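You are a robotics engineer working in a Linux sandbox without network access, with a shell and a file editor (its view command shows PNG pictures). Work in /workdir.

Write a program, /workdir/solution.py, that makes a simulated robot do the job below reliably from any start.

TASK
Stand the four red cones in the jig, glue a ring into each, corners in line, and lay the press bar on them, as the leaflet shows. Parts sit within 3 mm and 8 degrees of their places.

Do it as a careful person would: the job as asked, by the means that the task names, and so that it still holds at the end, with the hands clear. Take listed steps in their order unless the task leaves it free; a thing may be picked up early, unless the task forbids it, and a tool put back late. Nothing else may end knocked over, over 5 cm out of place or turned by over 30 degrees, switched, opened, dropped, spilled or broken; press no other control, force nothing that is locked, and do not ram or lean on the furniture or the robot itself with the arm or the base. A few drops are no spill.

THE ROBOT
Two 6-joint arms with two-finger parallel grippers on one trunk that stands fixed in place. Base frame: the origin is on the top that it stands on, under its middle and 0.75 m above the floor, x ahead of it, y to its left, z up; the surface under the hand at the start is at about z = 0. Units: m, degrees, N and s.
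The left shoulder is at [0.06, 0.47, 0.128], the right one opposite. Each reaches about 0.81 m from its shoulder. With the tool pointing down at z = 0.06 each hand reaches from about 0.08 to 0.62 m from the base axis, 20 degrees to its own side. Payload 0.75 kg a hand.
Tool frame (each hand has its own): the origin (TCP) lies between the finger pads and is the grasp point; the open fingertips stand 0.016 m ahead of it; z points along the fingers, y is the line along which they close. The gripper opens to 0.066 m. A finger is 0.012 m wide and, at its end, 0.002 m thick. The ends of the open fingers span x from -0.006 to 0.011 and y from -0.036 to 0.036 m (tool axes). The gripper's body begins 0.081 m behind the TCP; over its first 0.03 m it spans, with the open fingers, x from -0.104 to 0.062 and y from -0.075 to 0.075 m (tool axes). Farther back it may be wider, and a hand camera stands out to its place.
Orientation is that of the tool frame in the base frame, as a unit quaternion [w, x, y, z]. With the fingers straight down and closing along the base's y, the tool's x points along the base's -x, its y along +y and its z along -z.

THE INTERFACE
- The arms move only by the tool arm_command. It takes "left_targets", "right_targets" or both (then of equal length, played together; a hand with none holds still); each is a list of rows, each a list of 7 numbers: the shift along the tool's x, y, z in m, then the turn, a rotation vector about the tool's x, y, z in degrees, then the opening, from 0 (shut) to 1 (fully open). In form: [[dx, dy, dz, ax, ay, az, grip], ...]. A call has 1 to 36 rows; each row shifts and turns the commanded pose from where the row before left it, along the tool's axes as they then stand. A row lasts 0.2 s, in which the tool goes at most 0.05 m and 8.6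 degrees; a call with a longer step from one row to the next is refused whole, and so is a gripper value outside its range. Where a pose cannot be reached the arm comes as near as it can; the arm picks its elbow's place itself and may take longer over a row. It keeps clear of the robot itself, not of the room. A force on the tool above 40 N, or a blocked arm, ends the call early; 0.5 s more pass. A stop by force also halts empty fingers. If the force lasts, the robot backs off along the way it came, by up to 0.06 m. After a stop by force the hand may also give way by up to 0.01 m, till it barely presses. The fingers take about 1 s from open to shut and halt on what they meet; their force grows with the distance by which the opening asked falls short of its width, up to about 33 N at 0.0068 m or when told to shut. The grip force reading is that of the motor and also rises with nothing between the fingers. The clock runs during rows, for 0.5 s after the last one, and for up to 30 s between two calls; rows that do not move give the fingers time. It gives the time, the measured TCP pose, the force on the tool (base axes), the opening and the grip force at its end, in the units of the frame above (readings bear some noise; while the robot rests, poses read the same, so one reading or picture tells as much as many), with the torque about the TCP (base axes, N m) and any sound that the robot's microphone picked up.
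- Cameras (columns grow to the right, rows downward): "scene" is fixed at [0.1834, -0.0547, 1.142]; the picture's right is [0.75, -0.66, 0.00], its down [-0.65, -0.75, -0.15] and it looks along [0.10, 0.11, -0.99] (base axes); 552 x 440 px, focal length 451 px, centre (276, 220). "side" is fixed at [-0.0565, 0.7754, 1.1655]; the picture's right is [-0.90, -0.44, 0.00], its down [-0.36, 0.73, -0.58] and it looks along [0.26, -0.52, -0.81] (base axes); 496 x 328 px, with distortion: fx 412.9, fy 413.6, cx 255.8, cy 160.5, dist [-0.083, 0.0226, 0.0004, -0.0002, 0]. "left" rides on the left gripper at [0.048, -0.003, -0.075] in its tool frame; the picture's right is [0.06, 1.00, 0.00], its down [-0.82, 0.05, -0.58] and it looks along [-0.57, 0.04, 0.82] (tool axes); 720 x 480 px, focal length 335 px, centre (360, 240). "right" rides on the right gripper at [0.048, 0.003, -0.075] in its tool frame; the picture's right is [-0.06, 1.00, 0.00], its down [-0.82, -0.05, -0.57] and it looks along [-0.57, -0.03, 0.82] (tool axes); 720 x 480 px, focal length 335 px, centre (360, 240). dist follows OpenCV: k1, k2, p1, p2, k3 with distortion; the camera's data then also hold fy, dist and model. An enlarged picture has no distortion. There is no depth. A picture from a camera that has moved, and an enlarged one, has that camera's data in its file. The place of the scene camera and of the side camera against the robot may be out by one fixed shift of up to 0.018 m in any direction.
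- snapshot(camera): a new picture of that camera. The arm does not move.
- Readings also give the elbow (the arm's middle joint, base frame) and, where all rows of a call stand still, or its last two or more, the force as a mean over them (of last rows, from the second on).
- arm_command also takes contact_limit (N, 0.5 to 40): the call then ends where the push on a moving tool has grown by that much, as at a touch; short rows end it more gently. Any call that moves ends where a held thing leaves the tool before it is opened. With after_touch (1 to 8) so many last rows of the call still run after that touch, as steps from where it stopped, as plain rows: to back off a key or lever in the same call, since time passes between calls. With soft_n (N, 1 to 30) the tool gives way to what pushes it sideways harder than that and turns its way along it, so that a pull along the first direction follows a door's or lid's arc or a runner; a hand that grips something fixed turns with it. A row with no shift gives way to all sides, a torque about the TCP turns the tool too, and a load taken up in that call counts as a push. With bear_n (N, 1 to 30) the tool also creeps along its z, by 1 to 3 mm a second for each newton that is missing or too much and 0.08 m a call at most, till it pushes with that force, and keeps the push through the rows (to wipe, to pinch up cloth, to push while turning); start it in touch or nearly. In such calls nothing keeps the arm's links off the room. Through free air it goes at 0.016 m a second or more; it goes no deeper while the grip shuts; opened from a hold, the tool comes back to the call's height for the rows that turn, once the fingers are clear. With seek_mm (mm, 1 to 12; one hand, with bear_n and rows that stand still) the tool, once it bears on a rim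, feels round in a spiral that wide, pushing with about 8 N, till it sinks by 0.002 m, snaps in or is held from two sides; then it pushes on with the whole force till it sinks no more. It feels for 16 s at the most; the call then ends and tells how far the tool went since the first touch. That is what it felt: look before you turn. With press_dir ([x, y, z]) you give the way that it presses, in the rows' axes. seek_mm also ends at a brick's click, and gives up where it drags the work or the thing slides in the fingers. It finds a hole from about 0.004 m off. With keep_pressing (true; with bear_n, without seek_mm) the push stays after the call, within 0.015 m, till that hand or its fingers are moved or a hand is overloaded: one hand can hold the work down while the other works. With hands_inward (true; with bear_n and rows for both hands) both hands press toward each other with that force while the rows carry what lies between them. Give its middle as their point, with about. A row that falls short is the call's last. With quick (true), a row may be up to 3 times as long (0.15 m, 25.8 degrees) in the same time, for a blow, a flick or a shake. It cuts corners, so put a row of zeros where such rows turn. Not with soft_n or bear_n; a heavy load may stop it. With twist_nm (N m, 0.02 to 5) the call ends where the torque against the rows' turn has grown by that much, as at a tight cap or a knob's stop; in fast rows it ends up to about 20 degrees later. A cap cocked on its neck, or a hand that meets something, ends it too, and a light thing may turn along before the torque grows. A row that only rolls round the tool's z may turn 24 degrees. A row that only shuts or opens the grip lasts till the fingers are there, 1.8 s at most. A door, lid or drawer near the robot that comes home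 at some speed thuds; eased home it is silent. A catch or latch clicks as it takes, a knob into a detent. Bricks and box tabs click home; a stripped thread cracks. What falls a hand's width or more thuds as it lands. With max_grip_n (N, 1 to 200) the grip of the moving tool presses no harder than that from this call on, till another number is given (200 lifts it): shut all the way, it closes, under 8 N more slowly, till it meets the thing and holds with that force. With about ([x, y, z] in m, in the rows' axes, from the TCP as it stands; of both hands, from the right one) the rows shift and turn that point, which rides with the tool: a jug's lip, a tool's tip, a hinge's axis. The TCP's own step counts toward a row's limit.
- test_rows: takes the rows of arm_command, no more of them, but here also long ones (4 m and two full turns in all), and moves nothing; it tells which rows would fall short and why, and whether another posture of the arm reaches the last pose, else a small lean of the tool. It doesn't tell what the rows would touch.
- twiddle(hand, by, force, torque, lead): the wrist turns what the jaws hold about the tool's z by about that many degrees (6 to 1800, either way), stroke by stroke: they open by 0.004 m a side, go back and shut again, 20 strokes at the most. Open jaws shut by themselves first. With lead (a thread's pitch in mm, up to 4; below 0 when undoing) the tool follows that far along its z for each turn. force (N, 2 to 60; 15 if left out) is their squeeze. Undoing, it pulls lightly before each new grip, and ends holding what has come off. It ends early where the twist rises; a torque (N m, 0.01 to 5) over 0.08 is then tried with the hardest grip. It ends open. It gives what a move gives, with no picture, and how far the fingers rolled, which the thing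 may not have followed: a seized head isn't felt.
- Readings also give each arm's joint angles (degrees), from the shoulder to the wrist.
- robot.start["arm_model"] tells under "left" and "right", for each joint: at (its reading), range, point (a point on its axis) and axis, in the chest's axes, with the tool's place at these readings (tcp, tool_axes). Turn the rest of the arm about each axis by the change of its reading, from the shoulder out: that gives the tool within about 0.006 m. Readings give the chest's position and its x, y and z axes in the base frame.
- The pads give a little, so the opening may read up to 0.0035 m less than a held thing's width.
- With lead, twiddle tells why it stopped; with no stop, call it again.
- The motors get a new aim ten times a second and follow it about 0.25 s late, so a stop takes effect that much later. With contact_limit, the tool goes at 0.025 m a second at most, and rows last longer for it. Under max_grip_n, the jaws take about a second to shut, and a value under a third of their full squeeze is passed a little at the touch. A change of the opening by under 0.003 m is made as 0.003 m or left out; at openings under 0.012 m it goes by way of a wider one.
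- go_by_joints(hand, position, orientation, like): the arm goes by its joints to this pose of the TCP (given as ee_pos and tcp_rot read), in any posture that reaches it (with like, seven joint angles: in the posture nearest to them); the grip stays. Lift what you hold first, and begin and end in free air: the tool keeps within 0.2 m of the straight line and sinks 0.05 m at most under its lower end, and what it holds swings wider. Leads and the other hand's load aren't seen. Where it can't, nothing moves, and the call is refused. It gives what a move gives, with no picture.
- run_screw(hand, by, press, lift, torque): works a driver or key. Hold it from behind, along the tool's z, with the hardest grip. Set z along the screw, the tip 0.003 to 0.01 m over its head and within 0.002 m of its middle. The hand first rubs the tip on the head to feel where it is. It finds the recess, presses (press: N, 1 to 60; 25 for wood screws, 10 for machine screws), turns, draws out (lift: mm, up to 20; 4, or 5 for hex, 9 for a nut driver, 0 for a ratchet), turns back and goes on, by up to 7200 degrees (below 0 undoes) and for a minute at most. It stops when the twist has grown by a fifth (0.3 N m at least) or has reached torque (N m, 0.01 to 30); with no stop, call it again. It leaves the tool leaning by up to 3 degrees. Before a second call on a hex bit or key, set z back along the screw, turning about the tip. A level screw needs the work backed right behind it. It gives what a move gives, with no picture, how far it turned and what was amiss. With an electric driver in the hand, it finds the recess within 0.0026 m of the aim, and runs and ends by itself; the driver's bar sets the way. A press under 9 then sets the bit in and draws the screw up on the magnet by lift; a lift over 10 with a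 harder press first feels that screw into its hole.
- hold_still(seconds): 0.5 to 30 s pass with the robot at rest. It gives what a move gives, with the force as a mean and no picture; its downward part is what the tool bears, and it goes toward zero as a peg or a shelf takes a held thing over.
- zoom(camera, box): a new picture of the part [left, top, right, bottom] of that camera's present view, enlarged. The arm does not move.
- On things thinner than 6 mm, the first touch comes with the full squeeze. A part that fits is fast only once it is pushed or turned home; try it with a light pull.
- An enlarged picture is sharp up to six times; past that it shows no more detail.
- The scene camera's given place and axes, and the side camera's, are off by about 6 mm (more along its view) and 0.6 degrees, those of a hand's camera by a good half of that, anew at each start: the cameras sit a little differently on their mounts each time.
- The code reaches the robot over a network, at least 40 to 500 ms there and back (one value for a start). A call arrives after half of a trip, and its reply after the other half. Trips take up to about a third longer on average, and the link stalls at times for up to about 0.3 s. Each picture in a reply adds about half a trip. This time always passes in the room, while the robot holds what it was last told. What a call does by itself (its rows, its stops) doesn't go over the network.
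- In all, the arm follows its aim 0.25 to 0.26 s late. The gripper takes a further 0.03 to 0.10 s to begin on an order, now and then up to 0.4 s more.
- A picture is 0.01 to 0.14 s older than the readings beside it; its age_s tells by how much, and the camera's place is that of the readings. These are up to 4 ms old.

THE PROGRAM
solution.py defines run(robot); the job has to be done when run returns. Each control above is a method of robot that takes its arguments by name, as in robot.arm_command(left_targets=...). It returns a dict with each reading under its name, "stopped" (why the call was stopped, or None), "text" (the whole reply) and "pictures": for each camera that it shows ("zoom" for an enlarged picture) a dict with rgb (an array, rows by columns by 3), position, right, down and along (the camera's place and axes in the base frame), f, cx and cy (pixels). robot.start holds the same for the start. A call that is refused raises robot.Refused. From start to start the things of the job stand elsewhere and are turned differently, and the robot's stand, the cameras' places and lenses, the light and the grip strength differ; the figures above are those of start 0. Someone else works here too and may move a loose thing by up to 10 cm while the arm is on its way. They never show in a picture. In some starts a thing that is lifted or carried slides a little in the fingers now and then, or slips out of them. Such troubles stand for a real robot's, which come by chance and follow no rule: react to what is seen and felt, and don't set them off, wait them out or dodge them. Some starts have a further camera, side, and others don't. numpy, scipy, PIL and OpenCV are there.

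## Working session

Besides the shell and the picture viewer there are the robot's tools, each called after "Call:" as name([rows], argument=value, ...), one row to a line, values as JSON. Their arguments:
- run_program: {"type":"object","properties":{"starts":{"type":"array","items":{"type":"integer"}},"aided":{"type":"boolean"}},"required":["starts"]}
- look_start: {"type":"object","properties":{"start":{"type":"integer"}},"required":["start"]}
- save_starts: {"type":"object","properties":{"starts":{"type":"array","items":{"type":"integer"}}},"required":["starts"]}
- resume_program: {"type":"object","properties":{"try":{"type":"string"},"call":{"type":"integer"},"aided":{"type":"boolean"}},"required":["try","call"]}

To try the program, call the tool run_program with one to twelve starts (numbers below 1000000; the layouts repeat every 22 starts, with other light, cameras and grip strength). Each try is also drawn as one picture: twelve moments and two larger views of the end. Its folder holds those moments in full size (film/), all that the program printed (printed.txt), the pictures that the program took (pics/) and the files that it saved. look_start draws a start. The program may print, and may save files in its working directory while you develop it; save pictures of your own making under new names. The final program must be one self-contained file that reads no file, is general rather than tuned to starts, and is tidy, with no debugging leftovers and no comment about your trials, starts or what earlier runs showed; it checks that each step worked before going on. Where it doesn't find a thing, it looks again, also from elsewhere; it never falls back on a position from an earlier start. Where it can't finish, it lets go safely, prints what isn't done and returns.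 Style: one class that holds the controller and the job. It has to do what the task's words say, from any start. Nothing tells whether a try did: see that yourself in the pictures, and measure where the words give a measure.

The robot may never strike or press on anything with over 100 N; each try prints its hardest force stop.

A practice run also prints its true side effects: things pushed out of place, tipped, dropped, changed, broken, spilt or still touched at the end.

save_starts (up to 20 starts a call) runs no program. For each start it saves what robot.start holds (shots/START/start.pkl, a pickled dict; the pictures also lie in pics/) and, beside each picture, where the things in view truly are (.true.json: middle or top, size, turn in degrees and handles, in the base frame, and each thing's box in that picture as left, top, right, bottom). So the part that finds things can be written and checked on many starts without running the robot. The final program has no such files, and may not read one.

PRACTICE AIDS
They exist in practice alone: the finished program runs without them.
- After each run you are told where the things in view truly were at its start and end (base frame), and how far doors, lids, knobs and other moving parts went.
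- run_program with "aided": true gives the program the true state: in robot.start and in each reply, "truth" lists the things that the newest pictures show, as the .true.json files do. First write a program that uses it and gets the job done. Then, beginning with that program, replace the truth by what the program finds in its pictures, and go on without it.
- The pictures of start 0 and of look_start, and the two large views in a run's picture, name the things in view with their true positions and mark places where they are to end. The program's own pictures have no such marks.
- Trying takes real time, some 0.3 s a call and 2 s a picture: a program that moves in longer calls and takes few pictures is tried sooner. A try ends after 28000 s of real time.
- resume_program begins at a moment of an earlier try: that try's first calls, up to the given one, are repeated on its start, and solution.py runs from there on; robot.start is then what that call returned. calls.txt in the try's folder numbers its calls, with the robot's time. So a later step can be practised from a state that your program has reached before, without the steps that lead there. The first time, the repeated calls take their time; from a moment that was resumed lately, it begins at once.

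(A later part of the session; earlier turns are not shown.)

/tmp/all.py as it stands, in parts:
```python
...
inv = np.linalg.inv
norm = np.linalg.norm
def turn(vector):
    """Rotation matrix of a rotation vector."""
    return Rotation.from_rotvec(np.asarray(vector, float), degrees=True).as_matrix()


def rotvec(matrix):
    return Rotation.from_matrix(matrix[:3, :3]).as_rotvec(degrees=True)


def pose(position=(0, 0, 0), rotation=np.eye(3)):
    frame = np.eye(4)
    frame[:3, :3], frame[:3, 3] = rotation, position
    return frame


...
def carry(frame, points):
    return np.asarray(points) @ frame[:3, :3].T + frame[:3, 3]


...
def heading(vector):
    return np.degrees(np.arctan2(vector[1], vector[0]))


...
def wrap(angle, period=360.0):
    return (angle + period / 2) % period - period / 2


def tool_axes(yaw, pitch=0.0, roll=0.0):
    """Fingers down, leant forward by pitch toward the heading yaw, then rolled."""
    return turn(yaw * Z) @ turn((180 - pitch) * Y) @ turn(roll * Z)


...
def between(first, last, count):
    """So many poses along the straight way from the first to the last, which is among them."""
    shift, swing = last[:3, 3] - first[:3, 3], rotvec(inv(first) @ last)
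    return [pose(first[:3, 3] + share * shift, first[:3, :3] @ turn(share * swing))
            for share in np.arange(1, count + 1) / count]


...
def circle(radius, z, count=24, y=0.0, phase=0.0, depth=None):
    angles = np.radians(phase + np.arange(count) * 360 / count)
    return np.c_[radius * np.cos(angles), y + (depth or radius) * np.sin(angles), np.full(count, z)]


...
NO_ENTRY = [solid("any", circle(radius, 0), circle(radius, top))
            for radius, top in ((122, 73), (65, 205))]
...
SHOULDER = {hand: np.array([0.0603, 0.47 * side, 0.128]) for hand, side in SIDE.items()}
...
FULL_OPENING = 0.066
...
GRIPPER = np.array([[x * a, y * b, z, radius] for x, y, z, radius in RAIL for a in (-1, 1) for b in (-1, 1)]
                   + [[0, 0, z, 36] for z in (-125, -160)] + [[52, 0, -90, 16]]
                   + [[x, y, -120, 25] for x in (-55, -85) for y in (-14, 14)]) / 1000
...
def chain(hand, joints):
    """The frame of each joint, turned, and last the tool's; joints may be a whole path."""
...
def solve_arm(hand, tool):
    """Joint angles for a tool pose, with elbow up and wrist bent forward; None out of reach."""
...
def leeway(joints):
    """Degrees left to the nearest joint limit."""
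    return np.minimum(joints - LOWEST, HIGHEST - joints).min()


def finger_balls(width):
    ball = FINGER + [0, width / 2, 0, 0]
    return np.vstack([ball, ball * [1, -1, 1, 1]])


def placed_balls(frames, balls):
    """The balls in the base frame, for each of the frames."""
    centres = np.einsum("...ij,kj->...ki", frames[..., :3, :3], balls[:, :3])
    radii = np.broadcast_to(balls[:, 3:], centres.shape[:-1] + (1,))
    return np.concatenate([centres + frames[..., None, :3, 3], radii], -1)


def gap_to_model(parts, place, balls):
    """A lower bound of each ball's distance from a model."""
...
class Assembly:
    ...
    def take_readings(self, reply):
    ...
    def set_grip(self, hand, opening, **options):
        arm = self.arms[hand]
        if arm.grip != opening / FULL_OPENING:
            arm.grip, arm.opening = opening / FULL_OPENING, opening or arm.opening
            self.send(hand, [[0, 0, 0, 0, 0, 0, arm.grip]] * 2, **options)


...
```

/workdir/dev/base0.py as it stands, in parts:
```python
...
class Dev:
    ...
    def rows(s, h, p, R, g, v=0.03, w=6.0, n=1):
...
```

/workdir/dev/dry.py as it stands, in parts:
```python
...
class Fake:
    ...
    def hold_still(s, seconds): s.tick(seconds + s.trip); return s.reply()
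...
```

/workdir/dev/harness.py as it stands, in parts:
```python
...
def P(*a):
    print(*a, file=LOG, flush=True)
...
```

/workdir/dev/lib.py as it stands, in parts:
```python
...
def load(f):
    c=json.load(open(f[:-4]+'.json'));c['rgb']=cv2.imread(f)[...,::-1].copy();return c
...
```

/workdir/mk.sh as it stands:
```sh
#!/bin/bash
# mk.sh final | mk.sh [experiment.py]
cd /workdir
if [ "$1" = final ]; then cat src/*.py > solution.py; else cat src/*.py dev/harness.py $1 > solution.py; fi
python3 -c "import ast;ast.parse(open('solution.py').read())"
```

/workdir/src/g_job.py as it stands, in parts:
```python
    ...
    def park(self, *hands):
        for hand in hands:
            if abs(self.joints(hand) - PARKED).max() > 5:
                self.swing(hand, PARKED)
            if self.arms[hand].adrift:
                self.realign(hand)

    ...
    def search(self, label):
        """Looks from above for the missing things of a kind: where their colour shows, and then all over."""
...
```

View /tmp/a.png

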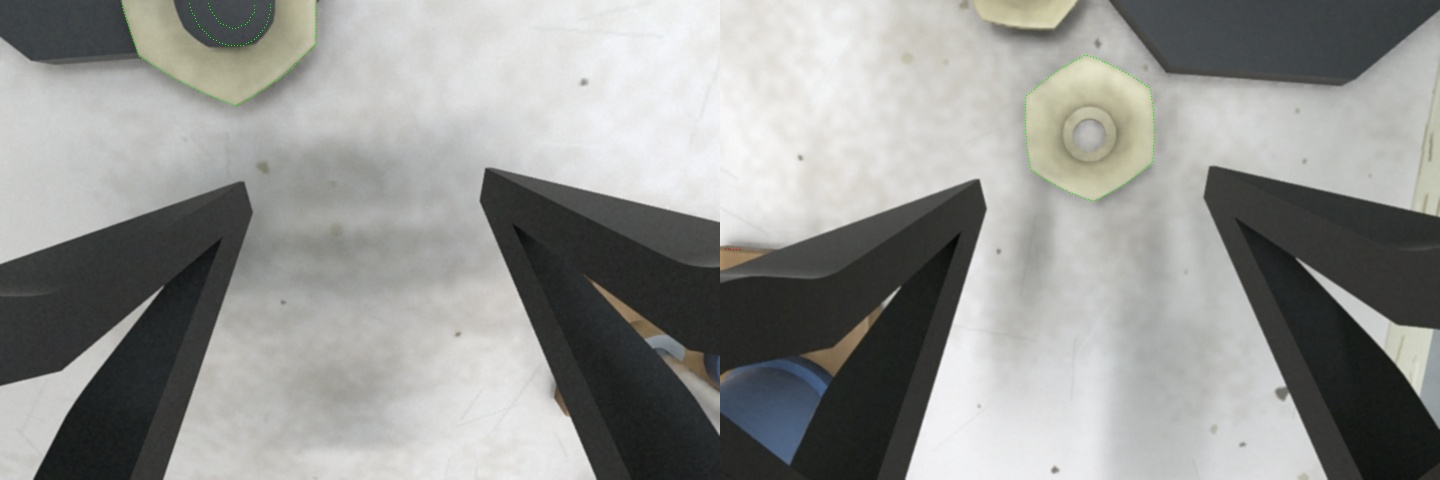

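```bash
cd /workdir; grep -l test_rows dev/*.py; ls dev; grep -l "test_rows" runs/*/calls.txt | head; for f in $(grep -l test_rows dev/*.py); do echo "## $f"; cat $f | head -50; done
```

```text
dev/x6.py
dev/x8.py
ages.py
an4.py
an5.py
an6.py
base0.py
cal.pkl
chk.py
col.py
det.py
drop.py
dry.py
e1.py
e2.py
e3.py
e4.py
e5.py
ed.py
fit2.py
fitbar.py
fitbar2.py
fitbottle.py
fitcone.py
fitfinger.py
fitjig0.py
fitjig1.py
fitring.py
fitring2.py
gap.py
gap2.py
harness.py
held.py
j0.pkl
j1.pkl
lib.py
lift.py
mont.py
mount.py
off.py
old_g_job.py
plan1.py
plan2.py
plan3.py
plan4.py
plan5.py
plan6.py
plan7.py
prof.py
rail.py
rect.py
ringstat.py
routes.py
samples.py
shape.py
slides.py
starts.py
sweep.py
t1.py
tum.py
tumb.py
v0.py
window.py
x1.py
x10.py
x11.py
x12.py
x13.py
x13_main.py
x14.py
x2.py
x3.py
x4.py
x5.py
x6.py
x7.py
x8.py
x9.py
x_play.py
runs/020_start4/calls.txt
runs/026_start0/calls.txt
## dev/x6.py
import re
def main(job):
    job.restore('/workdir/runs/018_start4/cp_glued.pkl')
    R = job.robot.robot; out = []
    rng = np.random.default_rng(1)
    for k in range(260):
        bearing = rng.uniform(-30, 115); yaw = bearing + rng.uniform(-160, 160); slant = rng.choice((-15, 0, 0, 15, 30)); z = rng.choice((.026, .026, .06))
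        far = pose(SHOULDER['right'] * [1, 1, 0] + turn(bearing * Z) @ [.30, 0, z], tool_axes(yaw, slant))
        near = pose(SHOULDER['right'] * [1, 1, 0] + turn(bearing * Z) @ [.08, 0, z], far[:3, :3])
        q = solve_arm('right', far)
        if q is None or leeway(q) < 0: continue
        tools = list(chain('right', np.linspace(job.arms['right'].command, q, 9)[1:])[-1]) + between(far, near, 22)
        last = job.arms['right'].commanded_tool; rows = []
        for t in tools:
            d = inv(last) @ t; rows.append([*map(float, d[:3, 3]), *map(float, rotvec(d)), 1.]); last = t
        try: r = R.test_rows(right_targets=rows)
        except Exception as e: P('refused', e); continue
        if k < 3: P(r)
        out.append((tools, r['text']))
    pickle.dump(out, open('probe.pkl', 'wb'))
## dev/x8.py
def main(job):
    R = job.robot; h = 'right'
    job.restore('/workdir/runs/024_start0/cp_227_glue_cone.pkl'); a = job.arms[h]
    def show(t, r=None):
        if r: job.take_readings(r); P(t, [l for l in r['text'].split('\n') if not any(w in l.split(':')[0] for w in ('left_', 'right_', 'chest'))])
        P(t, 'read', a.reading, 'cmd-read', a.command - a.reading, 'tool', a.tool[:3, 3] * 1e3, 'cmd', a.commanded_tool[:3, 3] * 1e3, R.last.get('right_wrist_force'))
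    job.bare_cones(2)
    name, source = a.load, a.source
    job.hover(h, source, 0.04); show('hover')
    job.bring(h, source, 0.012, 2.5); show('bring')
    job.settle(h, job.tool_for(h, source, -0.001), 3, 0.3); show('down')
    P(R.test_rows(right_targets=[[0, 0, 0, 0, 0, 0, 1]])['text'])
    for k in range(2): show('open', R.arm_command(right_targets=[[0, 0, 0, 0, 0, 0, 1]] * 2))
    show('hold', R.hold_still(seconds=1))
    for k in range(4): show('back', R.arm_command(right_targets=[[0, 0, -0.01, 0, 0, 0, 1]]))
```

```bash
cd /workdir; python3 - <<'E'
import pickle,collections,re
o=pickle.load(open('runs/020_start4/probe.pkl','rb')); print(len(o))
for t,x in o[:6]: print(x[:900]); print('--')
print(collections.Counter(re.sub(r'[-\d.]+','#',x)[:260] for t,x in o).most_common(8))
E
cat dev/base0.py | head -40; cat runs/020_start4/calls.txt | tail -3
```

```text
258
right hand would fall short: row 21, 22, 23, 24, 25, 26, 27, 28, 29, 30 (row 21: the arm would meet the robot's body; short by 0.008 m and 0.0 degrees; no clear posture reaches the last pose from here)
--
right hand would fall short: row 18, 19, 20, 21, 22, 23, 24, 25, 26, 27, 28, 29, 30 (row 18: the arm would meet the robot's body; short by 0.009 m and 0.0 degrees; no clear posture reaches the last pose from here)
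--
right hand would fall short: row 21, 22, 23, 24, 25, 26, 27, 28, 29, 30 (row 21: the arm would meet the robot's body; short by 0.012 m and 0.0 degrees; no clear posture reaches the last pose from here)
--
right hand would fall short: row 20, 21, 22, 23, 24, 25, 26, 27, 28, 29, 30 (row 20: the arm would meet the robot's body; short by 0.006 m and 0.0 degrees; no clear posture reaches the last pose from here)
--
right hand would fall short: row 21, 22, 23, 24, 25, 26, 27, 28, 29, 30 (row 21: the arm would meet the robot's body; short by 0.004 m and 0.0 degrees; no clear posture reaches the last pose from here)
--
right hand would fall short: row 21, 22, 23, 24, 25, 26, 27, 28, 29, 30 (row 21: the arm would meet the robot's body; short by 0.011 m and 0.0 degrees; no clear posture reaches the last pose from here)
--
[("right hand would fall short: row #, #, #, #, #, #, #, #, #, # (row #: the arm would meet the robot's body; short by # m and # degrees; no clear posture reaches the last pose from here)", 67), ("right hand would fall short: row #, #, #, #, #, #, #, #, # (row #: the arm would meet the robot's body; short by # m and # degrees; no clear posture reaches the last pose from here)", 62), ("right hand would fall short: row #, #, #, #, #, #, #, # (row #: the arm would meet the robot's body; short by # m and # degrees; no clear posture reaches the last pose from here)", 49), ("right hand would fall short: row #, #, #, #, #, #, # (row #: the arm would meet the robot's body; short by # m and # degrees; no clear posture reaches the last pose from here)", 27), ("right hand would fall short: row #, #, #, #, #, # (row #: the arm would meet the robot's body; short by # m and # degrees; no clear posture reaches the last pose from here)", 15), ("right hand would fall short: row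 #, #, #, #, #, #, #, #, #, #, #, # (row #: the arm would meet the robot's body; short by # m and # degrees; no clear posture reaches the last pose from here)", 13), ("right hand would fall short: row #, #, #, #, #, #, #, #, #, #, # (row #: the arm would meet the robot's body; short by # m and # degrees; no clear posture reaches the last pose from here)", 11), ("right hand would fall short: row #, #, #, #, # (row #: the arm would meet the robot's body; short by # m and # degrees; no clear posture reaches the last pose from here)", 6)]
import time, pickle
import numpy as np, cv2
from scipy.spatial.transform import Rotation as Rot
np.set_printoptions(precision=4, suppress=True, linewidth=170)
DOWN = np.diag([-1.0, 1.0, -1.0])
def rx(a): return Rot.from_euler('x', a, degrees=True).as_matrix()
def ry(a): return Rot.from_euler('y', a, degrees=True).as_matrix()
def rz(a): return Rot.from_euler('z', a, degrees=True).as_matrix()
def rv(R): return Rot.from_matrix(R).as_rotvec(degrees=True)
def vr(v): return Rot.from_rotvec(v, degrees=True).as_matrix()
def qR(q): return Rot.from_quat([q[1], q[2], q[3], q[0]]).as_matrix()
def ori(yaw=0, pitch=0, roll=0):
    return rz(yaw) @ ry(-pitch) @ DOWN @ rz(roll)
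class Dev:
    def __init__(s, robot):
        s.r = robot; s.last = robot.start
        s.cmd = {h: s.pose(h) for h in ('left', 'right')}
        s.g = {h: min(1.0, s.last[h+'_gripper_width']/0.0659) for h in ('left', 'right')}
        s.log = []
    def pose(s, h): return np.array(s.last[h+'_ee_pos']), qR(s.last[h+'_tcp_rot'])
    def rows(s, h, p, R, g, v=0.03, w=6.0, n=1):
        p0, R0 = s.cmd[h]
        d = np.asarray(p, float) - p0; a = rv(R0.T @ R)
        n = max(n, int(np.ceil(max(np.linalg.norm(d)/v, np.linalg.norm(a)/w))))
        out = []
        for i in range(n):
            Ri = R0 @ vr(a*i/n)
            out.append([*(Ri.T @ d/n), *(a/n), g])
        return [[float(x) for x in r] for r in out]
    def go(s, h, p=None, R=None, g=None, v=0.03, w=6.0, n=1, hold=0, **kw):
        p = s.cmd[h][0] if p is None else np.asarray(p, float)
        R = s.cmd[h][1] if R is None else R
        if g is not None: s.g[h] = g
        rows = s.rows(h, p, R, s.g[h], v, w, n) + [[0,0,0,0,0,0,s.g[h]]]*hold
        for i in range(0, len(rows), 36):
            t = time.time()
            s.last = s.r.arm_command(**{h+'_targets': rows[i:i+36]}, **kw)
            if s.last['stopped']: break
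        s.cmd[h] = (p, R)
        pm, Rm = s.pose(h)
495 551.7 s test_rows
496 552.2 s test_rows
497 552.6 s test_rows
```

```bash
cd /workdir; cat > dev/x15.py <<'E'
import re
def main(job):
    job.take_readings(job.robot.hold_still(seconds=.5)); job.park('right')
    R = job.robot.robot; out = []
    rng = np.random.default_rng(1); n = 0
    for grip in (0., 1.):
      job.set_grip('right', grip * FULL_OPENING); n = 0
      while n < 330:
        bearing = rng.choice((0, 15, 30, 60, 90)); rel = rng.choice(range(-180, 180, 15)); slant = rng.choice((0, 10, 20, 30, 45, 60, 72)); roll = rng.choice(range(-180, 180, 45)); z = rng.choice((.003, .010, .010))
        A = tool_axes(bearing + rel, slant, roll)
        tip = pose((-.004, 0, -.016))
        far = pose(SHOULDER['right'] * [1, 1, 0] + turn(bearing * Z) @ [.20, 0, z], A) @ tip
        mid = pose(SHOULDER['right'] * [1, 1, 0] + turn(bearing * Z) @ [.12, 0, z], A) @ tip
        near = pose(SHOULDER['right'] * [1, 1, 0] + turn(bearing * Z) @ [.06, 0, z], A) @ tip
        q = solve_arm('right', far); q2 = solve_arm('right', mid)
        if q is None or q2 is None or leeway(q) < 0 or leeway(q2) < 0: continue
        tools = list(chain('right', np.linspace(job.arms['right'].command, q, 15)[1:])[-1]) + between(far, near, 20)
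        last = job.arms['right'].commanded_tool; rows = []
        for t in tools:
            d = inv(last) @ t; rows.append([*map(float, d[:3, 3]), *map(float, rotvec(d)), grip]); last = t
        try: r = R.test_rows(right_targets=rows)
        except Exception as e: P('refused', e); continue
        n += 1; out.append((grip, bearing, rel, slant, roll, z, tools, r['text']))
    pickle.dump(out, open('probe.pkl', 'wb'))
E
./mk.sh dev/x15.py
```

```text
(no output)
```

Call:
run_program(starts=[0])

```text
start 0: the program ran to its end; ended at 111 s after 664 calls; force stops 0; side effects: none; picture: runs/047_start0/film.png
truly, at the start (base frame, m): red cone middle [0.27, 0.284, 0.018], turned 95.0 degrees; cream ring middle [0.182, -0.262, 0.008], turned 92.0 degrees; red cone middle [0.27, 0.396, 0.018], turned 86.0 degrees; cream ring middle [0.185, -0.372, 0.008], turned -83.0 degrees; red cone middle [0.4, 0.286, 0.018], turned 84.0 degrees; cream ring middle [0.506, -0.364, 0.008], turned 15.0 degrees; red cone middle [0.4, 0.394, 0.018], turned 93.0 degrees; cream ring middle [0.386, -0.395, 0.008], turned 18.0 degrees; press bar middle [0.405, -0.015, 0.024], turned -93.0 degrees; gel glue bottle middle [0.354, -0.291, 0.054], turned -110.0 degrees
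truly, at the end (base frame, m): red cone middle [0.27, 0.284, 0.018], turned 95.0 degrees; cream ring middle [0.182, -0.262, 0.008], turned 92.0 degrees; red cone middle [0.27, 0.396, 0.018], turned 86.0 degrees; cream ring middle [0.185, -0.372, 0.008], turned -83.0 degrees; red cone middle [0.4, 0.286, 0.018], turned 84.0 degrees; cream ring middle [0.506, -0.364, 0.008], turned 15.0 degrees; red cone middle [0.4, 0.394, 0.018], turned 93.0 degrees; cream ring middle [0.386, -0.395, 0.008], turned 18.0 degrees; press bar middle [0.405, -0.015, 0.024], turned -93.0 degrees; gel glue bottle middle [0.354, -0.291, 0.054], turned -110.0 degrees
```

```bash
cd /workdir; cat > /tmp/p.py <<'E'
import pickle,re,glob
exec(''.join(open(f).read() for f in sorted(glob.glob('/workdir/src/*.py'))))
o=pickle.load(open('runs/047_start0/probe.pkl','rb')); rows=[]
for grip,b,rel,sl,roll,z,tools,t in o:
    m=re.search(r'\(row (\d+): ([^;]*); short by ([\d.]+) m and ([\d.]+)',t)
    if not m: print(t[:100]); continue
    k=int(m[1])
    if k<=14: continue
    T=tools[k-1]; d=turn(b*Z)[:,0]; T=pose(d*float(m[3]))@T
    w=grip*.066
    tips=np.array([[x,s*(w/2+y),.016] for x in(-.001,.009) for y in (0,.0015) for s in (-1,1)])
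    p=carry(T,tips)-SHOULDER['right']*[1,1,0]; r=norm(p[:,:2],axis=1)
    rows.append((grip,b,rel,sl,roll,z*1e3,r.min()*1e3,p[r.argmin(),2]*1e3,'body' in m[2]))
R=np.array(rows,float); np.set_printoptions(precision=0,suppress=True,linewidth=200)
for g in (0,1):
    A=R[R[:,0]==g]; print(g,len(A),np.percentile(A[:,6],[0,5,25,50,75,95]))
    print(A[np.argsort(A[:,6])][:25])
    for b in (0,15,30,60,90): print(b,np.percentile(A[A[:,1]==b,6],[0,10,50]))
    for b in (0,10,20,30,45,60,72): print('sl',b,np.percentile(A[A[:,3]==b,6],[0,10,50]))
E
python3 /tmp/p.py
```

```text
0 303 [ 80.  92. 109. 132. 145. 183.]
[[   0.   90. -180.   72.   90.    3.   80.    4.    1.]
 [   0.   60. -165.   72.  135.    3.   81.    7.    1.]
 [   0.   90.  165.   72.  -90.   10.   82.   11.    1.]
 [   0.   60. -165.   72.   90.   10.   84.   11.    1.]
 [   0.   90.  135.   72. -180.   10.   85.   15.    1.]
 [   0.   90. -180.   72.  -45.    3.   86.    7.    1.]
 [   0.    0. -165.   72.   90.   10.   86.   11.    1.]
 [   0.   30.  165.   72.  135.    3.   87.    7.    1.]
 [   0.   15.  135.   72.  -45.    3.   87.    5.    1.]
 [   0.   90. -180.   72.   90.   10.   88.   11.    1.]
 [   0.   15. -150.   72.  -45.    3.   90.    1.    1.]
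 [   0.    0. -165.   60.  135.   10.   90.   14.    1.]
 [   0.   60.  150.   60.  135.    3.   91.    5.    1.]
 [   0.   90.  135.   60. -135.   10.   91.    8.    1.]
 [   0.    0.  165.   72.  -45.   10.   91.   14.    1.]
 [   0.   30.  165.   72.  -90.   10.   91.   11.    1.]
 [   0.   90.  135.   60.   90.   10.   93.   11.    1.]
 [   0.   60.  150.   72.  -45.    3.   93.    5.    1.]
 [   0.   15. -165.   72.  135.   10.   93.   14.    1.]
 [   0.   30.  165.   72. -135.   10.   93.   14.    1.]
 [   0.   90. -150.   72.  -45.   10.   94.    8.    1.]
 [   0.   30.  105.   72.  135.    3.   95.    5.    1.]
 [   0.   15.  150.   60.  -45.    3.   96.    5.    1.]
 [   0.    0.  150.   45.  135.   10.   96.   13.    1.]
 [   0.   90.  150.   60.  -45.   10.   97.   12.    1.]]
0 [ 86.  98. 132.]
15 [ 87.  99. 130.]
30 [ 87.  99. 138.]
60 [ 81. 101. 133.]
90 [ 80.  95. 120.]
sl 0 [130. 133. 139.]
sl 10 [116. 119. 133.]
sl 20 [107. 115. 132.]
sl 30 [103. 107. 117.]
sl 45 [ 96.  99. 133.]
sl 60 [ 90.  96. 105.]
sl 72 [ 80.  85. 103.]
1 298 [ 71. 102. 115. 132. 143. 163.]
[[   1.   15. -120.   72. -135.   10.   71.  -10.    1.]
 [   1.   15. -120.   72. -135.    3.   71.  -17.    1.]
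 [   1.   15.  105.   72.  -45.   10.   72.  -10.    1.]
 [   1.   30.  105.   72.  -45.   10.   76.  -10.    1.]
 [   1.   90.  165.   72. -180.   10.   78.   15.    1.]
 [   1.    0.  120.   60.  135.   10.   79.   -8.    1.]
 [   1.   90. -165.   72. -180.   10.   84.   15.    1.]
 [   1.   30. -150.   72. -180.   10.   86.   15.    1.]
 [   1.   15.  135.   60.  -45.    3.   97.  -15.    1.]
 [   1.   90. -135.   45.   45.   10.   98.   -4.    1.]
 [   1.   60.  165.   45.  135.    3.   99.   23.    1.]
 [   1.   30.  105.   45.  135.    3.   99.  -12.    1.]
 [   1.   60. -165.   20. -180.   10.  101.   12.    1.]
 [   1.   15.  120.   45.  -45.   10.  101.   -5.    1.]
 [   1.   90. -150.   20. -135.   10.  101.   19.    1.]
 [   1.    0.  165.   45. -180.   10.  102.   14.    1.]
 [   1.    0. -165.   45.  -90.    3.  102.   27.    1.]
 [   1.   15. -180.   60. -135.    3.  102.   27.    1.]
 [   1.   15. -135.   60. -180.   10.  102.   14.    1.]
 [   1.   15. -165.   45.   45.    3.  102.   23.    1.]
 [   1.   15. -165.   30. -135.   10.  102.   24.    1.]
 [   1.   60. -135.   30. -180.    3.  103.    5.    1.]
 [   1.   30. -135.   45.   45.   10.  103.   -4.    1.]
 [   1.   90. -135.   60. -180.   10.  103.   14.    1.]
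 [   1.   30. -150.   45. -180.   10.  104.   14.    1.]]
0 [ 79. 107. 135.]
15 [ 71. 102. 131.]
30 [ 76. 104. 132.]
60 [ 99. 107. 131.]
90 [ 78. 107. 131.]
sl 0 [123. 130. 138.]
sl 10 [115. 124. 138.]
sl 20 [101. 116. 130.]
sl 30 [102. 107. 119.]
sl 45 [ 98. 101. 112.]
sl 60 [ 79. 103. 117.]
sl 72 [ 71.  76. 110.]
```

```bash
cd /workdir; cat > /tmp/p2.py <<'E'
import pickle,re,glob
exec(''.join(open(f).read() for f in sorted(glob.glob('/workdir/src/*.py'))))
o=pickle.load(open('runs/047_start0/probe.pkl','rb')); D=[];M=[]
for grip,b,rel,sl,roll,z,tools,t in o:
    m=re.search(r'\(row (\d+): ([^;]*); short by ([\d.]+) m and ([\d.]+)',t)
    k=int(m[1])
    if k<=14 or 'body' not in m[2]: continue
    T=tools[k-1]; d=turn(b*Z)[:,0]; 
    D.append((pose(-SHOULDER['right']*[1,1,0])@tools[k-2],pose(-SHOULDER['right']*[1,1,0])@T,float(m[3]))); M.append((grip,b,rel,sl,roll,z*1e3))
pickle.dump((D,M),open('/tmp/pd.pkl','wb'))
M=np.array(M,float); print(len(M))
sh=np.array([d[2] for d in D]); print(np.percentile(sh*1e3,[0,10,25,50,75,90,100]))
np.set_printoptions(precision=0,suppress=True,linewidth=200)
img=np.full((700,1500,3),255,np.uint8)
for (A,B,s),m in zip(D,M):
    T=A.copy(); T[:3,3]=(A[:3,3]+B[:3,3])/2
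    for i,back in enumerate((0,.02,.04)):
        p=carry(T,[0,0,-back])*1e3
        cv2.circle(img,(int(i*500+(norm(p[:2])-70)*3.5),int(650-p[2]*8)),2,(255,0,0) if m[0] else (0,0,255),-1)
for i in range(3):
    for r in range(80,210,10): cv2.putText(img,str(r),(int(i*500+(r-70)*3.5)-10,690),0,.35,(0,0,0))
cv2.imwrite('/tmp/a.png',img)
E
python3 /tmp/p2.py
```

```text
601
[ 3.  4.  5.  6.  7.  8. 11.]
```

View /tmp/a.png

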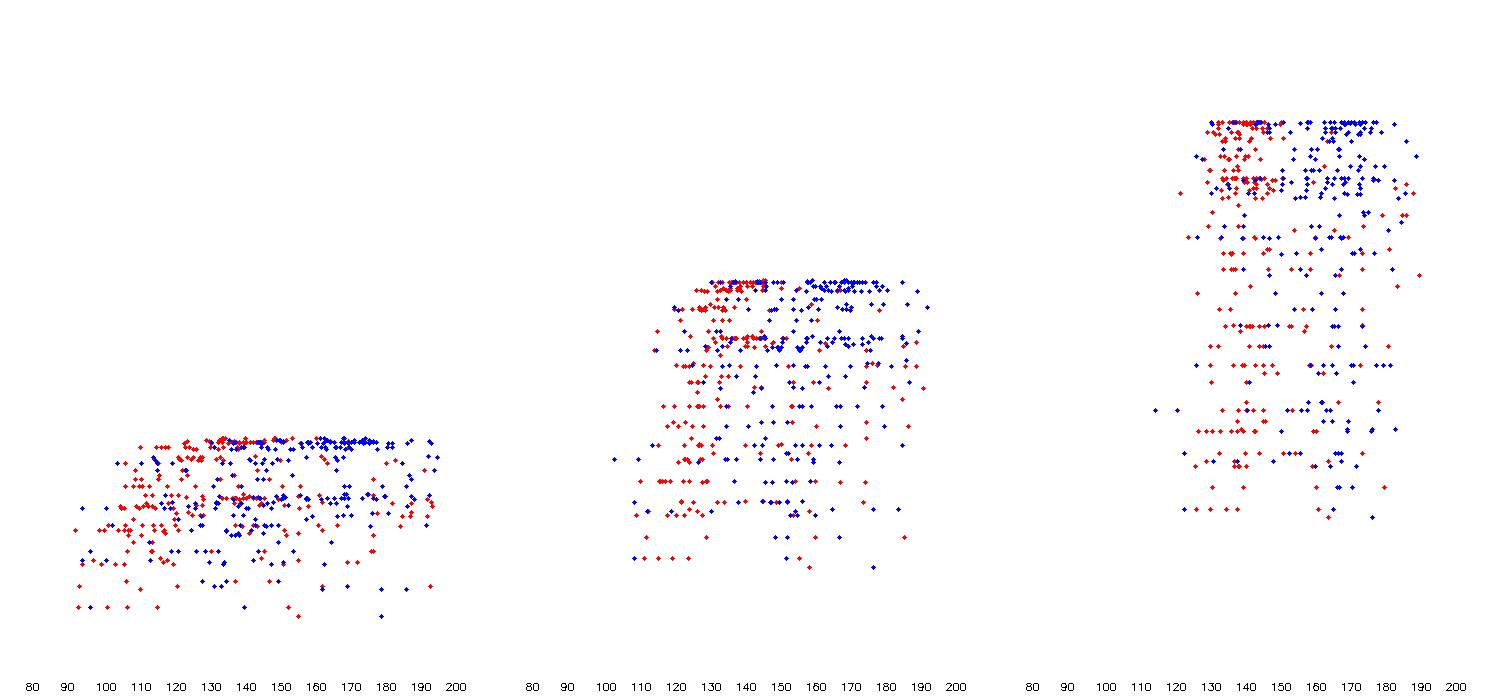

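```bash
cd /workdir; cat > /tmp/p3.py <<'E'
import pickle,re,glob
exec(''.join(open(f).read() for f in sorted(glob.glob('/workdir/src/*.py'))))
from scipy.optimize import least_squares
np.set_printoptions(precision=1,suppress=True,linewidth=200)
o=pickle.load(open('runs/047_start0/probe.pkl','rb')); T=[];W=[];M=[]
for grip,b,rel,sl,roll,z,tools,t in o:
    m=re.search(r'\(row (\d+): ([^;]*); short by ([\d.]+) m and ([\d.]+)',t)
    k=int(m[1])
    if k<=15 or 'body' not in m[2]: continue
    T.append(pose(turn(b*Z)[:,0]*float(m[3]))@pose(-SHOULDER['right']*[1,1,0])@tools[k-1]); W.append(grip*.066); M.append((grip,b,rel,sl,roll,z*1e3))
for tools,t in pickle.load(open('runs/020_start4/probe.pkl','rb')):
    m=re.search(r'\(row (\d+): ([^;]*); short by ([\d.]+) m and ([\d.]+)',t)
    if not m or 'body' not in m[2] or int(m[1])<10: continue
    k=int(m[1]); d=tools[k-2][:3,3]-tools[k-1][:3,3]
    T.append(pose(d/norm(d)*float(m[3]))@pose(-SHOULDER['right']*[1,1,0])@tools[k-1]); W.append(.066); M.append((2,0,0,0,0,0))
T=np.array(T);W=np.array(W);M=np.array(M,float); print(len(T))
pickle.dump((T,W,M),open('/tmp/pd.pkl','wb'))
B=np.array([placed_balls(t,np.vstack([GRIPPER,finger_balls(w)])) for t,w in zip(T,W)])*1e3
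r=norm(B[...,:2],axis=-1); z=B[...,2]
def caps(p):
    p=np.reshape(p,(-1,3))
    return np.min([(np.hypot(r,z-np.clip(z,a,b))-B[...,3]-R).min(1) for a,b,R in p],axis=0)
for p0 in ([60,100,100],[40,60,110],[60,80,100,100,200,60],[0,60,100,100,200,70]):
    s=least_squares(caps,p0,loss='soft_l1'); print(s.x,np.percentile(caps(s.x),[0,5,25,50,75,95,100]))
g=np.array([gap_to_model(NO_ENTRY,pose(),b/1e3).min()*1e3 for b in B]); print('now',np.percentile(g,[0,5,25,50,75,95,100]))
# hand as a few free spheres
def free(p):
    a,b=p[:2]; out=[]
    for x,y,zz,R,f in [(*p[2:6],1),(*p[6:10],0),(*p[10:14],0),(*p[14:18],0)]:
        for s in (-1,1):
            loc=np.c_[np.full(len(W),x),s*(y+f*W*500),np.full(len(W),zz)]
            c=np.einsum('nij,nj->ni',T[:,:3,:3],loc)+T[:,:3,3]*1e3
            out.append(np.hypot(norm(c[:,:2],axis=1),c[:,2]-np.clip(c[:,2],a,b))-R)
    return np.min(out,axis=0)
for p0 in ([0,100,4,8,-40,120,0,55,-96,100,-80,0,-120,100,50,0,-90,90],[50,70,4,8,-40,120,0,55,-96,120,-80,0,-120,120,50,0,-90,110]):
    s=least_squares(free,p0,loss='soft_l1'); print(s.x,np.percentile(free(s.x),[0,5,25,50,75,95,100]))
E
python3 /tmp/p3.py
```

```text
844
[ 66.4  40.1 114.1] [-31.1 -20.1  -7.5  -0.    6.5  13.7  21.9]
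[137.7  40.  114.1] [-31.2 -20.1  -7.6  -0.    6.5  13.7  21.9]
[ 67.5  40.1 114.  100.  200.   21.7] [-31.1 -20.1  -7.5  -0.    6.5  13.7  21.9]
[257.8  40.1 114.1 100.  200.   21.2] [-31.1 -20.1  -7.5  -0.    6.5  13.7  21.9]
now [-35.3 -19.9 -10.4  -5.7  -1.3   4.7  15.7]
[  47.    40.7   -1.1    1.5  -41.6  144.3   -4.   106.9 -166.5  147.9  -57.5   16.2 -150.3  160.1   48.5   16.5  -97.8  122.4] [-31.7 -10.   -4.   -0.1   4.3  13.8  30.4]
[  50.3   40.6   -1.1    1.5  -41.6  144.3   -4.   106.7 -166.1  147.7  -40.9    4.  -183.2  197.2   48.5   16.9  -97.5  122.3] [-31.7 -10.   -4.   -0.1   4.3  13.7  30.6]
```

```bash
cd /workdir; cat > /tmp/p4.py <<'E'
import pickle,re,glob
exec(''.join(open(f).read() for f in sorted(glob.glob('/workdir/src/*.py'))))
np.set_printoptions(precision=0,suppress=True,linewidth=200)
T,W,M=pickle.load(open('/tmp/pd.pkl','rb'))
for g in (0,1):
  k=np.nonzero((M[:,0]==g)&(M[:,3]==0))[0]; rows=[]
  for i in k:
    p=T[i,:3,3]; rows.append((M[i,1],wrap(heading(T[i,:3,0])-heading(p)),norm(p[:2])*1e3,p[2]*1e3))
  rows=np.array(rows); print(rows[np.argsort(rows[:,1])].T)
E
python3 /tmp/p4.py
```

```text
[[  30.   90.   30.   60.    0.    0.   15.   30.    0.   90.   15.    0.    0.   15.   30.   60.   15.   15.   60.   30.   30.   30.   60.   90.   90.   15.    0.    0.   30.   30.   15.   90.
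    60.   60.   30.   30.    0.   15.   90.   90.   60.   15.   30.   60.   15.   15.   90.   60.    0.   60.   60.   15.    0.   15.   90.    0.   15.]
 [-180. -165. -165. -151. -136. -136. -136. -136. -121. -121. -121. -107.  -92.  -92.  -92.  -92.  -46.  -46.  -31.  -31.  -31.   15.   15.   31.   31.   46.   46.   46.   61.   61.   61.   61.
    77.   77.   77.   77.   77.   77.   92.   92.   92.   92.  107.  107.  121.  121.  121.  121.  121.  136.  136.  136.  136.  151.  151.  165.  165.]
 [ 142.  144.  147.  141.  140.  140.  147.  152.  139.  143.  145.  138.  137.  137.  141.  141.  146.  146.  148.  150.  150.  154.  139.  146.  146.  145.  141.  141.  148.  148.  141.  139.
   143.  143.  141.  141.  140.  136.  140.  140.  140.  137.  145.  139.  147.  147.  145.  143.  139.  147.  147.  147.  140.  144.  141.  141.  139.]
 [  19.   19.   19.   26.   26.   26.   26.   26.   26.   19.   19.   19.   19.   26.   26.   26.   26.   26.   19.   26.   19.   19.   26.   26.   19.   26.   26.   19.   26.   19.   26.   26.
    26.   26.   26.   26.   19.   26.   26.   26.   19.   19.   26.   19.   26.   26.   26.   19.   26.   19.   26.   19.   19.   26.   19.   19.   26.]]
[[  15.   60.   60.    0.   60.    0.   30.   15.   15.   15.   30.   15.    0.   15.   15.   60.    0.    0.    0.   30.   15.   60.   90.   15.   30.   90.    0.    0.   30.   60.   15.    0.
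    15.   15.    0.   90.   15.   90.    0.    0.   60.   30.   30.   90.    0.    0.    0.    0.   90.   60.   30.   30.   90.    0.    0.    0.   90.    0.   60.   60.   60.   15.   90.   60.
    60.    0.   15.]
 [-180. -180. -165. -165. -151. -151. -151. -151. -151. -151. -136. -121. -106. -106. -106. -106.  -91.  -91.  -91.  -91.  -91.  -91.  -76.  -61.  -61.  -46.  -46.  -46.  -46.  -46.  -31.  -31.
   -15.  -15.  -15.  -15.  -15.   15.   15.   46.   46.   61.   61.   61.   76.   76.   76.   76.   91.   91.  106.  106.  106.  106.  106.  121.  121.  136.  151.  151.  151.  151.  151.  165.
   165.  165.  165.]
 [ 134.  133.  137.  145.  147.  157.  159.  161.  161.  161.  173.  178.  171.  173.  173.  177.  169.  169.  169.  172.  172.  172.  176.  174.  180.  159.  169.  169.  170.  173.  154.  161.
   142.  142.  145.  150.  158.  147.  143.  167.  161.  177.  177.  174.  171.  171.  171.  171.  172.  172.  179.  179.  174.  165.  165.  172.  167.  167.  161.  161.  161.  154.  152.  147.
   147.  147.  141.]
 [  26.   26.   26.   19.   26.   19.   26.   26.   26.   26.   26.   26.   19.   26.   26.   26.   26.   19.   19.   26.   19.   26.   26.   26.   26.   26.   26.   26.   19.   26.   19.   26.
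    26.   26.   26.   26.   19.   26.   26.   19.   26.   19.   26.   26.   26.   19.   19.   19.   26.   26.   19.   26.   26.   26.   26.   26.   19.   26.   26.   26.   26.   26.   19.   19.
    26.   26.   26.]]
```

```bash
cd /workdir; cat > dev/x16.py <<'E'
import re
def main(job):
    job.take_readings(job.robot.hold_still(seconds=.5)); job.park('right')
    R = job.robot.robot; out = []
    rng = np.random.default_rng(2); n = 0
    for grip in (0.25, 1.):
      job.set_grip('right', grip * FULL_OPENING); n = 0
      while n < 300:
        bearing = rng.uniform(-30, 115); slant = rng.uniform(0, 75); rel = 180 + rng.uniform(-1, 1) * (180 if slant < 25 else 70); roll = rng.uniform(-180, 180); z = rng.choice((.008, .012, .03, .06, .09))
        A = tool_axes(bearing + rel, slant, roll)
        at = lambda r: pose(SHOULDER['right'] * [1, 1, 0] + turn(bearing * Z) @ [r, 0, z], A) @ pose((-.004, 0, -.016))
        q = solve_arm('right', at(.22)); q2 = solve_arm('right', at(.11))
        if q is None or q2 is None or leeway(q) < 0 or leeway(q2) < 0: continue
        lo, hi = .06, .20; ok = True
        for k in range(2):
            rs = np.linspace(hi, lo, 20)
            tools = list(chain('right', np.linspace(job.arms['right'].command, q, 15)[1:])[-1]) + [at(r) for r in rs]
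            last = job.arms['right'].commanded_tool; rows = []
            for t in tools:
                d = inv(last) @ t; rows.append([*map(float, d[:3, 3]), *map(float, rotvec(d)), grip]); last = t
            m = re.search(r'\(row (\d+): ([^;]*); short by ([\d.]+) m and ([\d.]+)', R.test_rows(right_targets=rows)['text'])
            if not m or int(m[1]) < 16 or 'body' not in m[2]: ok = False; break
            r = rs[int(m[1]) - 15]; hi, lo = r + .014, r - .003
        if ok: n += 1; out.append((grip, bearing, rel, slant, roll, z, at(r), float(m[3])))
    pickle.dump(out, open('probe.pkl', 'wb'))
E
./mk.sh dev/x16.py
```

```text
(no output)
```

Call:
run_program(starts=[0])

```text
start 0: the program ran to its end; ended at 208 s after 1268 calls; force stops 0; side effects: none; picture: runs/048_start0/film.png
truly, at the start (base frame, m): red cone middle [0.27, 0.284, 0.018], turned 95.0 degrees; cream ring middle [0.182, -0.262, 0.008], turned 92.0 degrees; red cone middle [0.27, 0.396, 0.018], turned 86.0 degrees; cream ring middle [0.185, -0.372, 0.008], turned -83.0 degrees; red cone middle [0.4, 0.286, 0.018], turned 84.0 degrees; cream ring middle [0.506, -0.364, 0.008], turned 15.0 degrees; red cone middle [0.4, 0.394, 0.018], turned 93.0 degrees; cream ring middle [0.386, -0.395, 0.008], turned 18.0 degrees; press bar middle [0.405, -0.015, 0.024], turned -93.0 degrees; gel glue bottle middle [0.354, -0.291, 0.054], turned -110.0 degrees
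truly, at the end (base frame, m): red cone middle [0.27, 0.284, 0.018], turned 95.0 degrees; cream ring middle [0.182, -0.262, 0.008], turned 92.0 degrees; red cone middle [0.27, 0.396, 0.018], turned 86.0 degrees; cream ring middle [0.185, -0.372, 0.008], turned -83.0 degrees; red cone middle [0.4, 0.286, 0.018], turned 84.0 degrees; cream ring middle [0.506, -0.364, 0.008], turned 15.0 degrees; red cone middle [0.4, 0.394, 0.018], turned 93.0 degrees; cream ring middle [0.386, -0.395, 0.008], turned 18.0 degrees; press bar middle [0.405, -0.015, 0.024], turned -93.0 degrees; gel glue bottle middle [0.354, -0.291, 0.054], turned -110.0 degrees
```

```bash
cd /workdir; cat > /tmp/p5.py <<'E'
import pickle,re,glob
exec(''.join(open(f).read() for f in sorted(glob.glob('/workdir/src/*.py'))))
from scipy.optimize import least_squares
np.set_printoptions(precision=1,suppress=True,linewidth=200)
o=pickle.load(open('runs/048_start0/probe.pkl','rb'))
T=np.array([pose(-SHOULDER['right']*[1,1,0])@x[6] for x in o]);W=np.array([x[0]*.066 for x in o]);M=np.array([x[:6] for x in o]); print(len(T),np.percentile([x[7] for x in o],[0,50,100]))
Q=[0,5,25,50,75,95,100]
def sph(x,y,zz,f):
    out=[]
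    for s in (-1,1):
        loc=np.c_[np.full(len(W),x),s*(y+f*W*500),np.full(len(W),zz)]
        out.append(np.einsum('nij,nj->ni',T[:,:3,:3],loc)+T[:,:3,3]*1e3)
    return np.stack(out,1)
def dist(c,kind,p):
    r=norm(c[...,:2],axis=-1)
    if kind=='sphere': return np.hypot(r,c[...,2]-p[0])
    if kind=='box': return norm(np.maximum(abs(c-[0,0,p[0]])-[p[1],p[2],p[3]],0),axis=-1)
    if kind=='cyl': return np.hypot(np.maximum(r-p[1],0),np.maximum(abs(c[...,2]-p[0])-p[2],0))
for kind,p0 in (('sphere',[43]),('box',[30,40,40,30]),('cyl',[30,50,30])):
    def f(p): return (dist(sph(*p[:3],1),kind,p[4:])-p[3]).min(1)
    s=least_squares(f,[0,2,-42,144 if kind=='sphere' else 95]+p0,loss='cauchy'); e=f(s.x); print(kind,s.x,np.percentile(e,Q))
    if kind=='sphere':
        for a in range(-30,115,15): k=(M[:,1]>=a)&(M[:,1]<a+15); print(' bearing',a,np.percentile(e[k],Q))
        for z in (.008,.012,.03,.06,.09): k=M[:,5]==z; print(' z',z,np.percentile(e[k],Q))
        for a in range(0,75,15): k=(M[:,3]>=a)&(M[:,3]<a+15); print(' slant',a,np.percentile(e[k],Q))
E
python3 /tmp/p5.py
```

```text
600 [0. 0. 0.]
sphere [  1.4   0.1 -13.1 129.1  52.6] [-35.  -23.4  -5.6  -0.1   5.5  13.   37.2]
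 bearing -30 [-32.5  -7.5  -1.    2.9   7.3  17.   20.9]
 bearing -15 [-29.5 -18.   -6.9  -1.    4.4  11.4  21. ]
 bearing 0 [-35.  -30.2 -10.   -4.2  -0.3   8.9  34.7]
 bearing 15 [-32.3 -26.3  -3.6   0.4   5.7  16.   24.1]
 bearing 30 [-32.1 -27.9  -0.3   4.1   8.9  12.9  18.3]
 bearing 45 [-33.9 -26.7  -2.4   2.5   7.1  10.5  13. ]
 bearing 60 [-32.3 -20.9  -7.3  -3.2   2.5   8.6  13.1]
 bearing 75 [-24.2 -17.9  -8.3  -5.4   0.2   8.6  14.7]
 bearing 90 [-23.5  -8.   -2.7   1.2   5.5  12.3  37.2]
 bearing 105 [-25.5 -14.4   0.6   4.6  11.   14.3  14.9]
 z 0.008 [-13.4 -11.5  -5.6  -0.8   4.9  18.   35.3]
 z 0.012 [-13.8  -9.1  -4.6   0.5   5.5  11.   37.2]
 z 0.03 [-12.6  -8.1  -2.6   1.6   6.3  13.3  24.1]
 z 0.06 [-22.  -10.3  -1.9   2.3   6.5  13.   16.2]
 z 0.09 [-35.  -31.6 -22.1  -5.7   2.1  10.6  14.9]
 slant 0 [-35.  -31.7  -5.8   1.8  10.3  20.6  37.2]
 slant 15 [-32.5 -29.6  -8.6  -1.3   3.2  11.3  24.1]
 slant 30 [-24.6 -13.6  -6.4  -1.6   2.6   8.2  14.7]
 slant 45 [-27.5 -14.9  -4.1   0.3   5.6  10.   14.3]
 slant 60 [-21.   -9.5  -3.1   1.5   8.3  13.   16.2]
box [  2.    0.3  -4.  103.7  56.8  21.   22.7 -17. ] [-25.4 -14.4  -3.5   0.2   4.4  16.4  46.4]
cyl [ 3.9 -0.3 -1.  29.9 59.  94.6 15.7] [-15.1  -8.9  -3.3   0.1   3.5  17.   45.9]
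```

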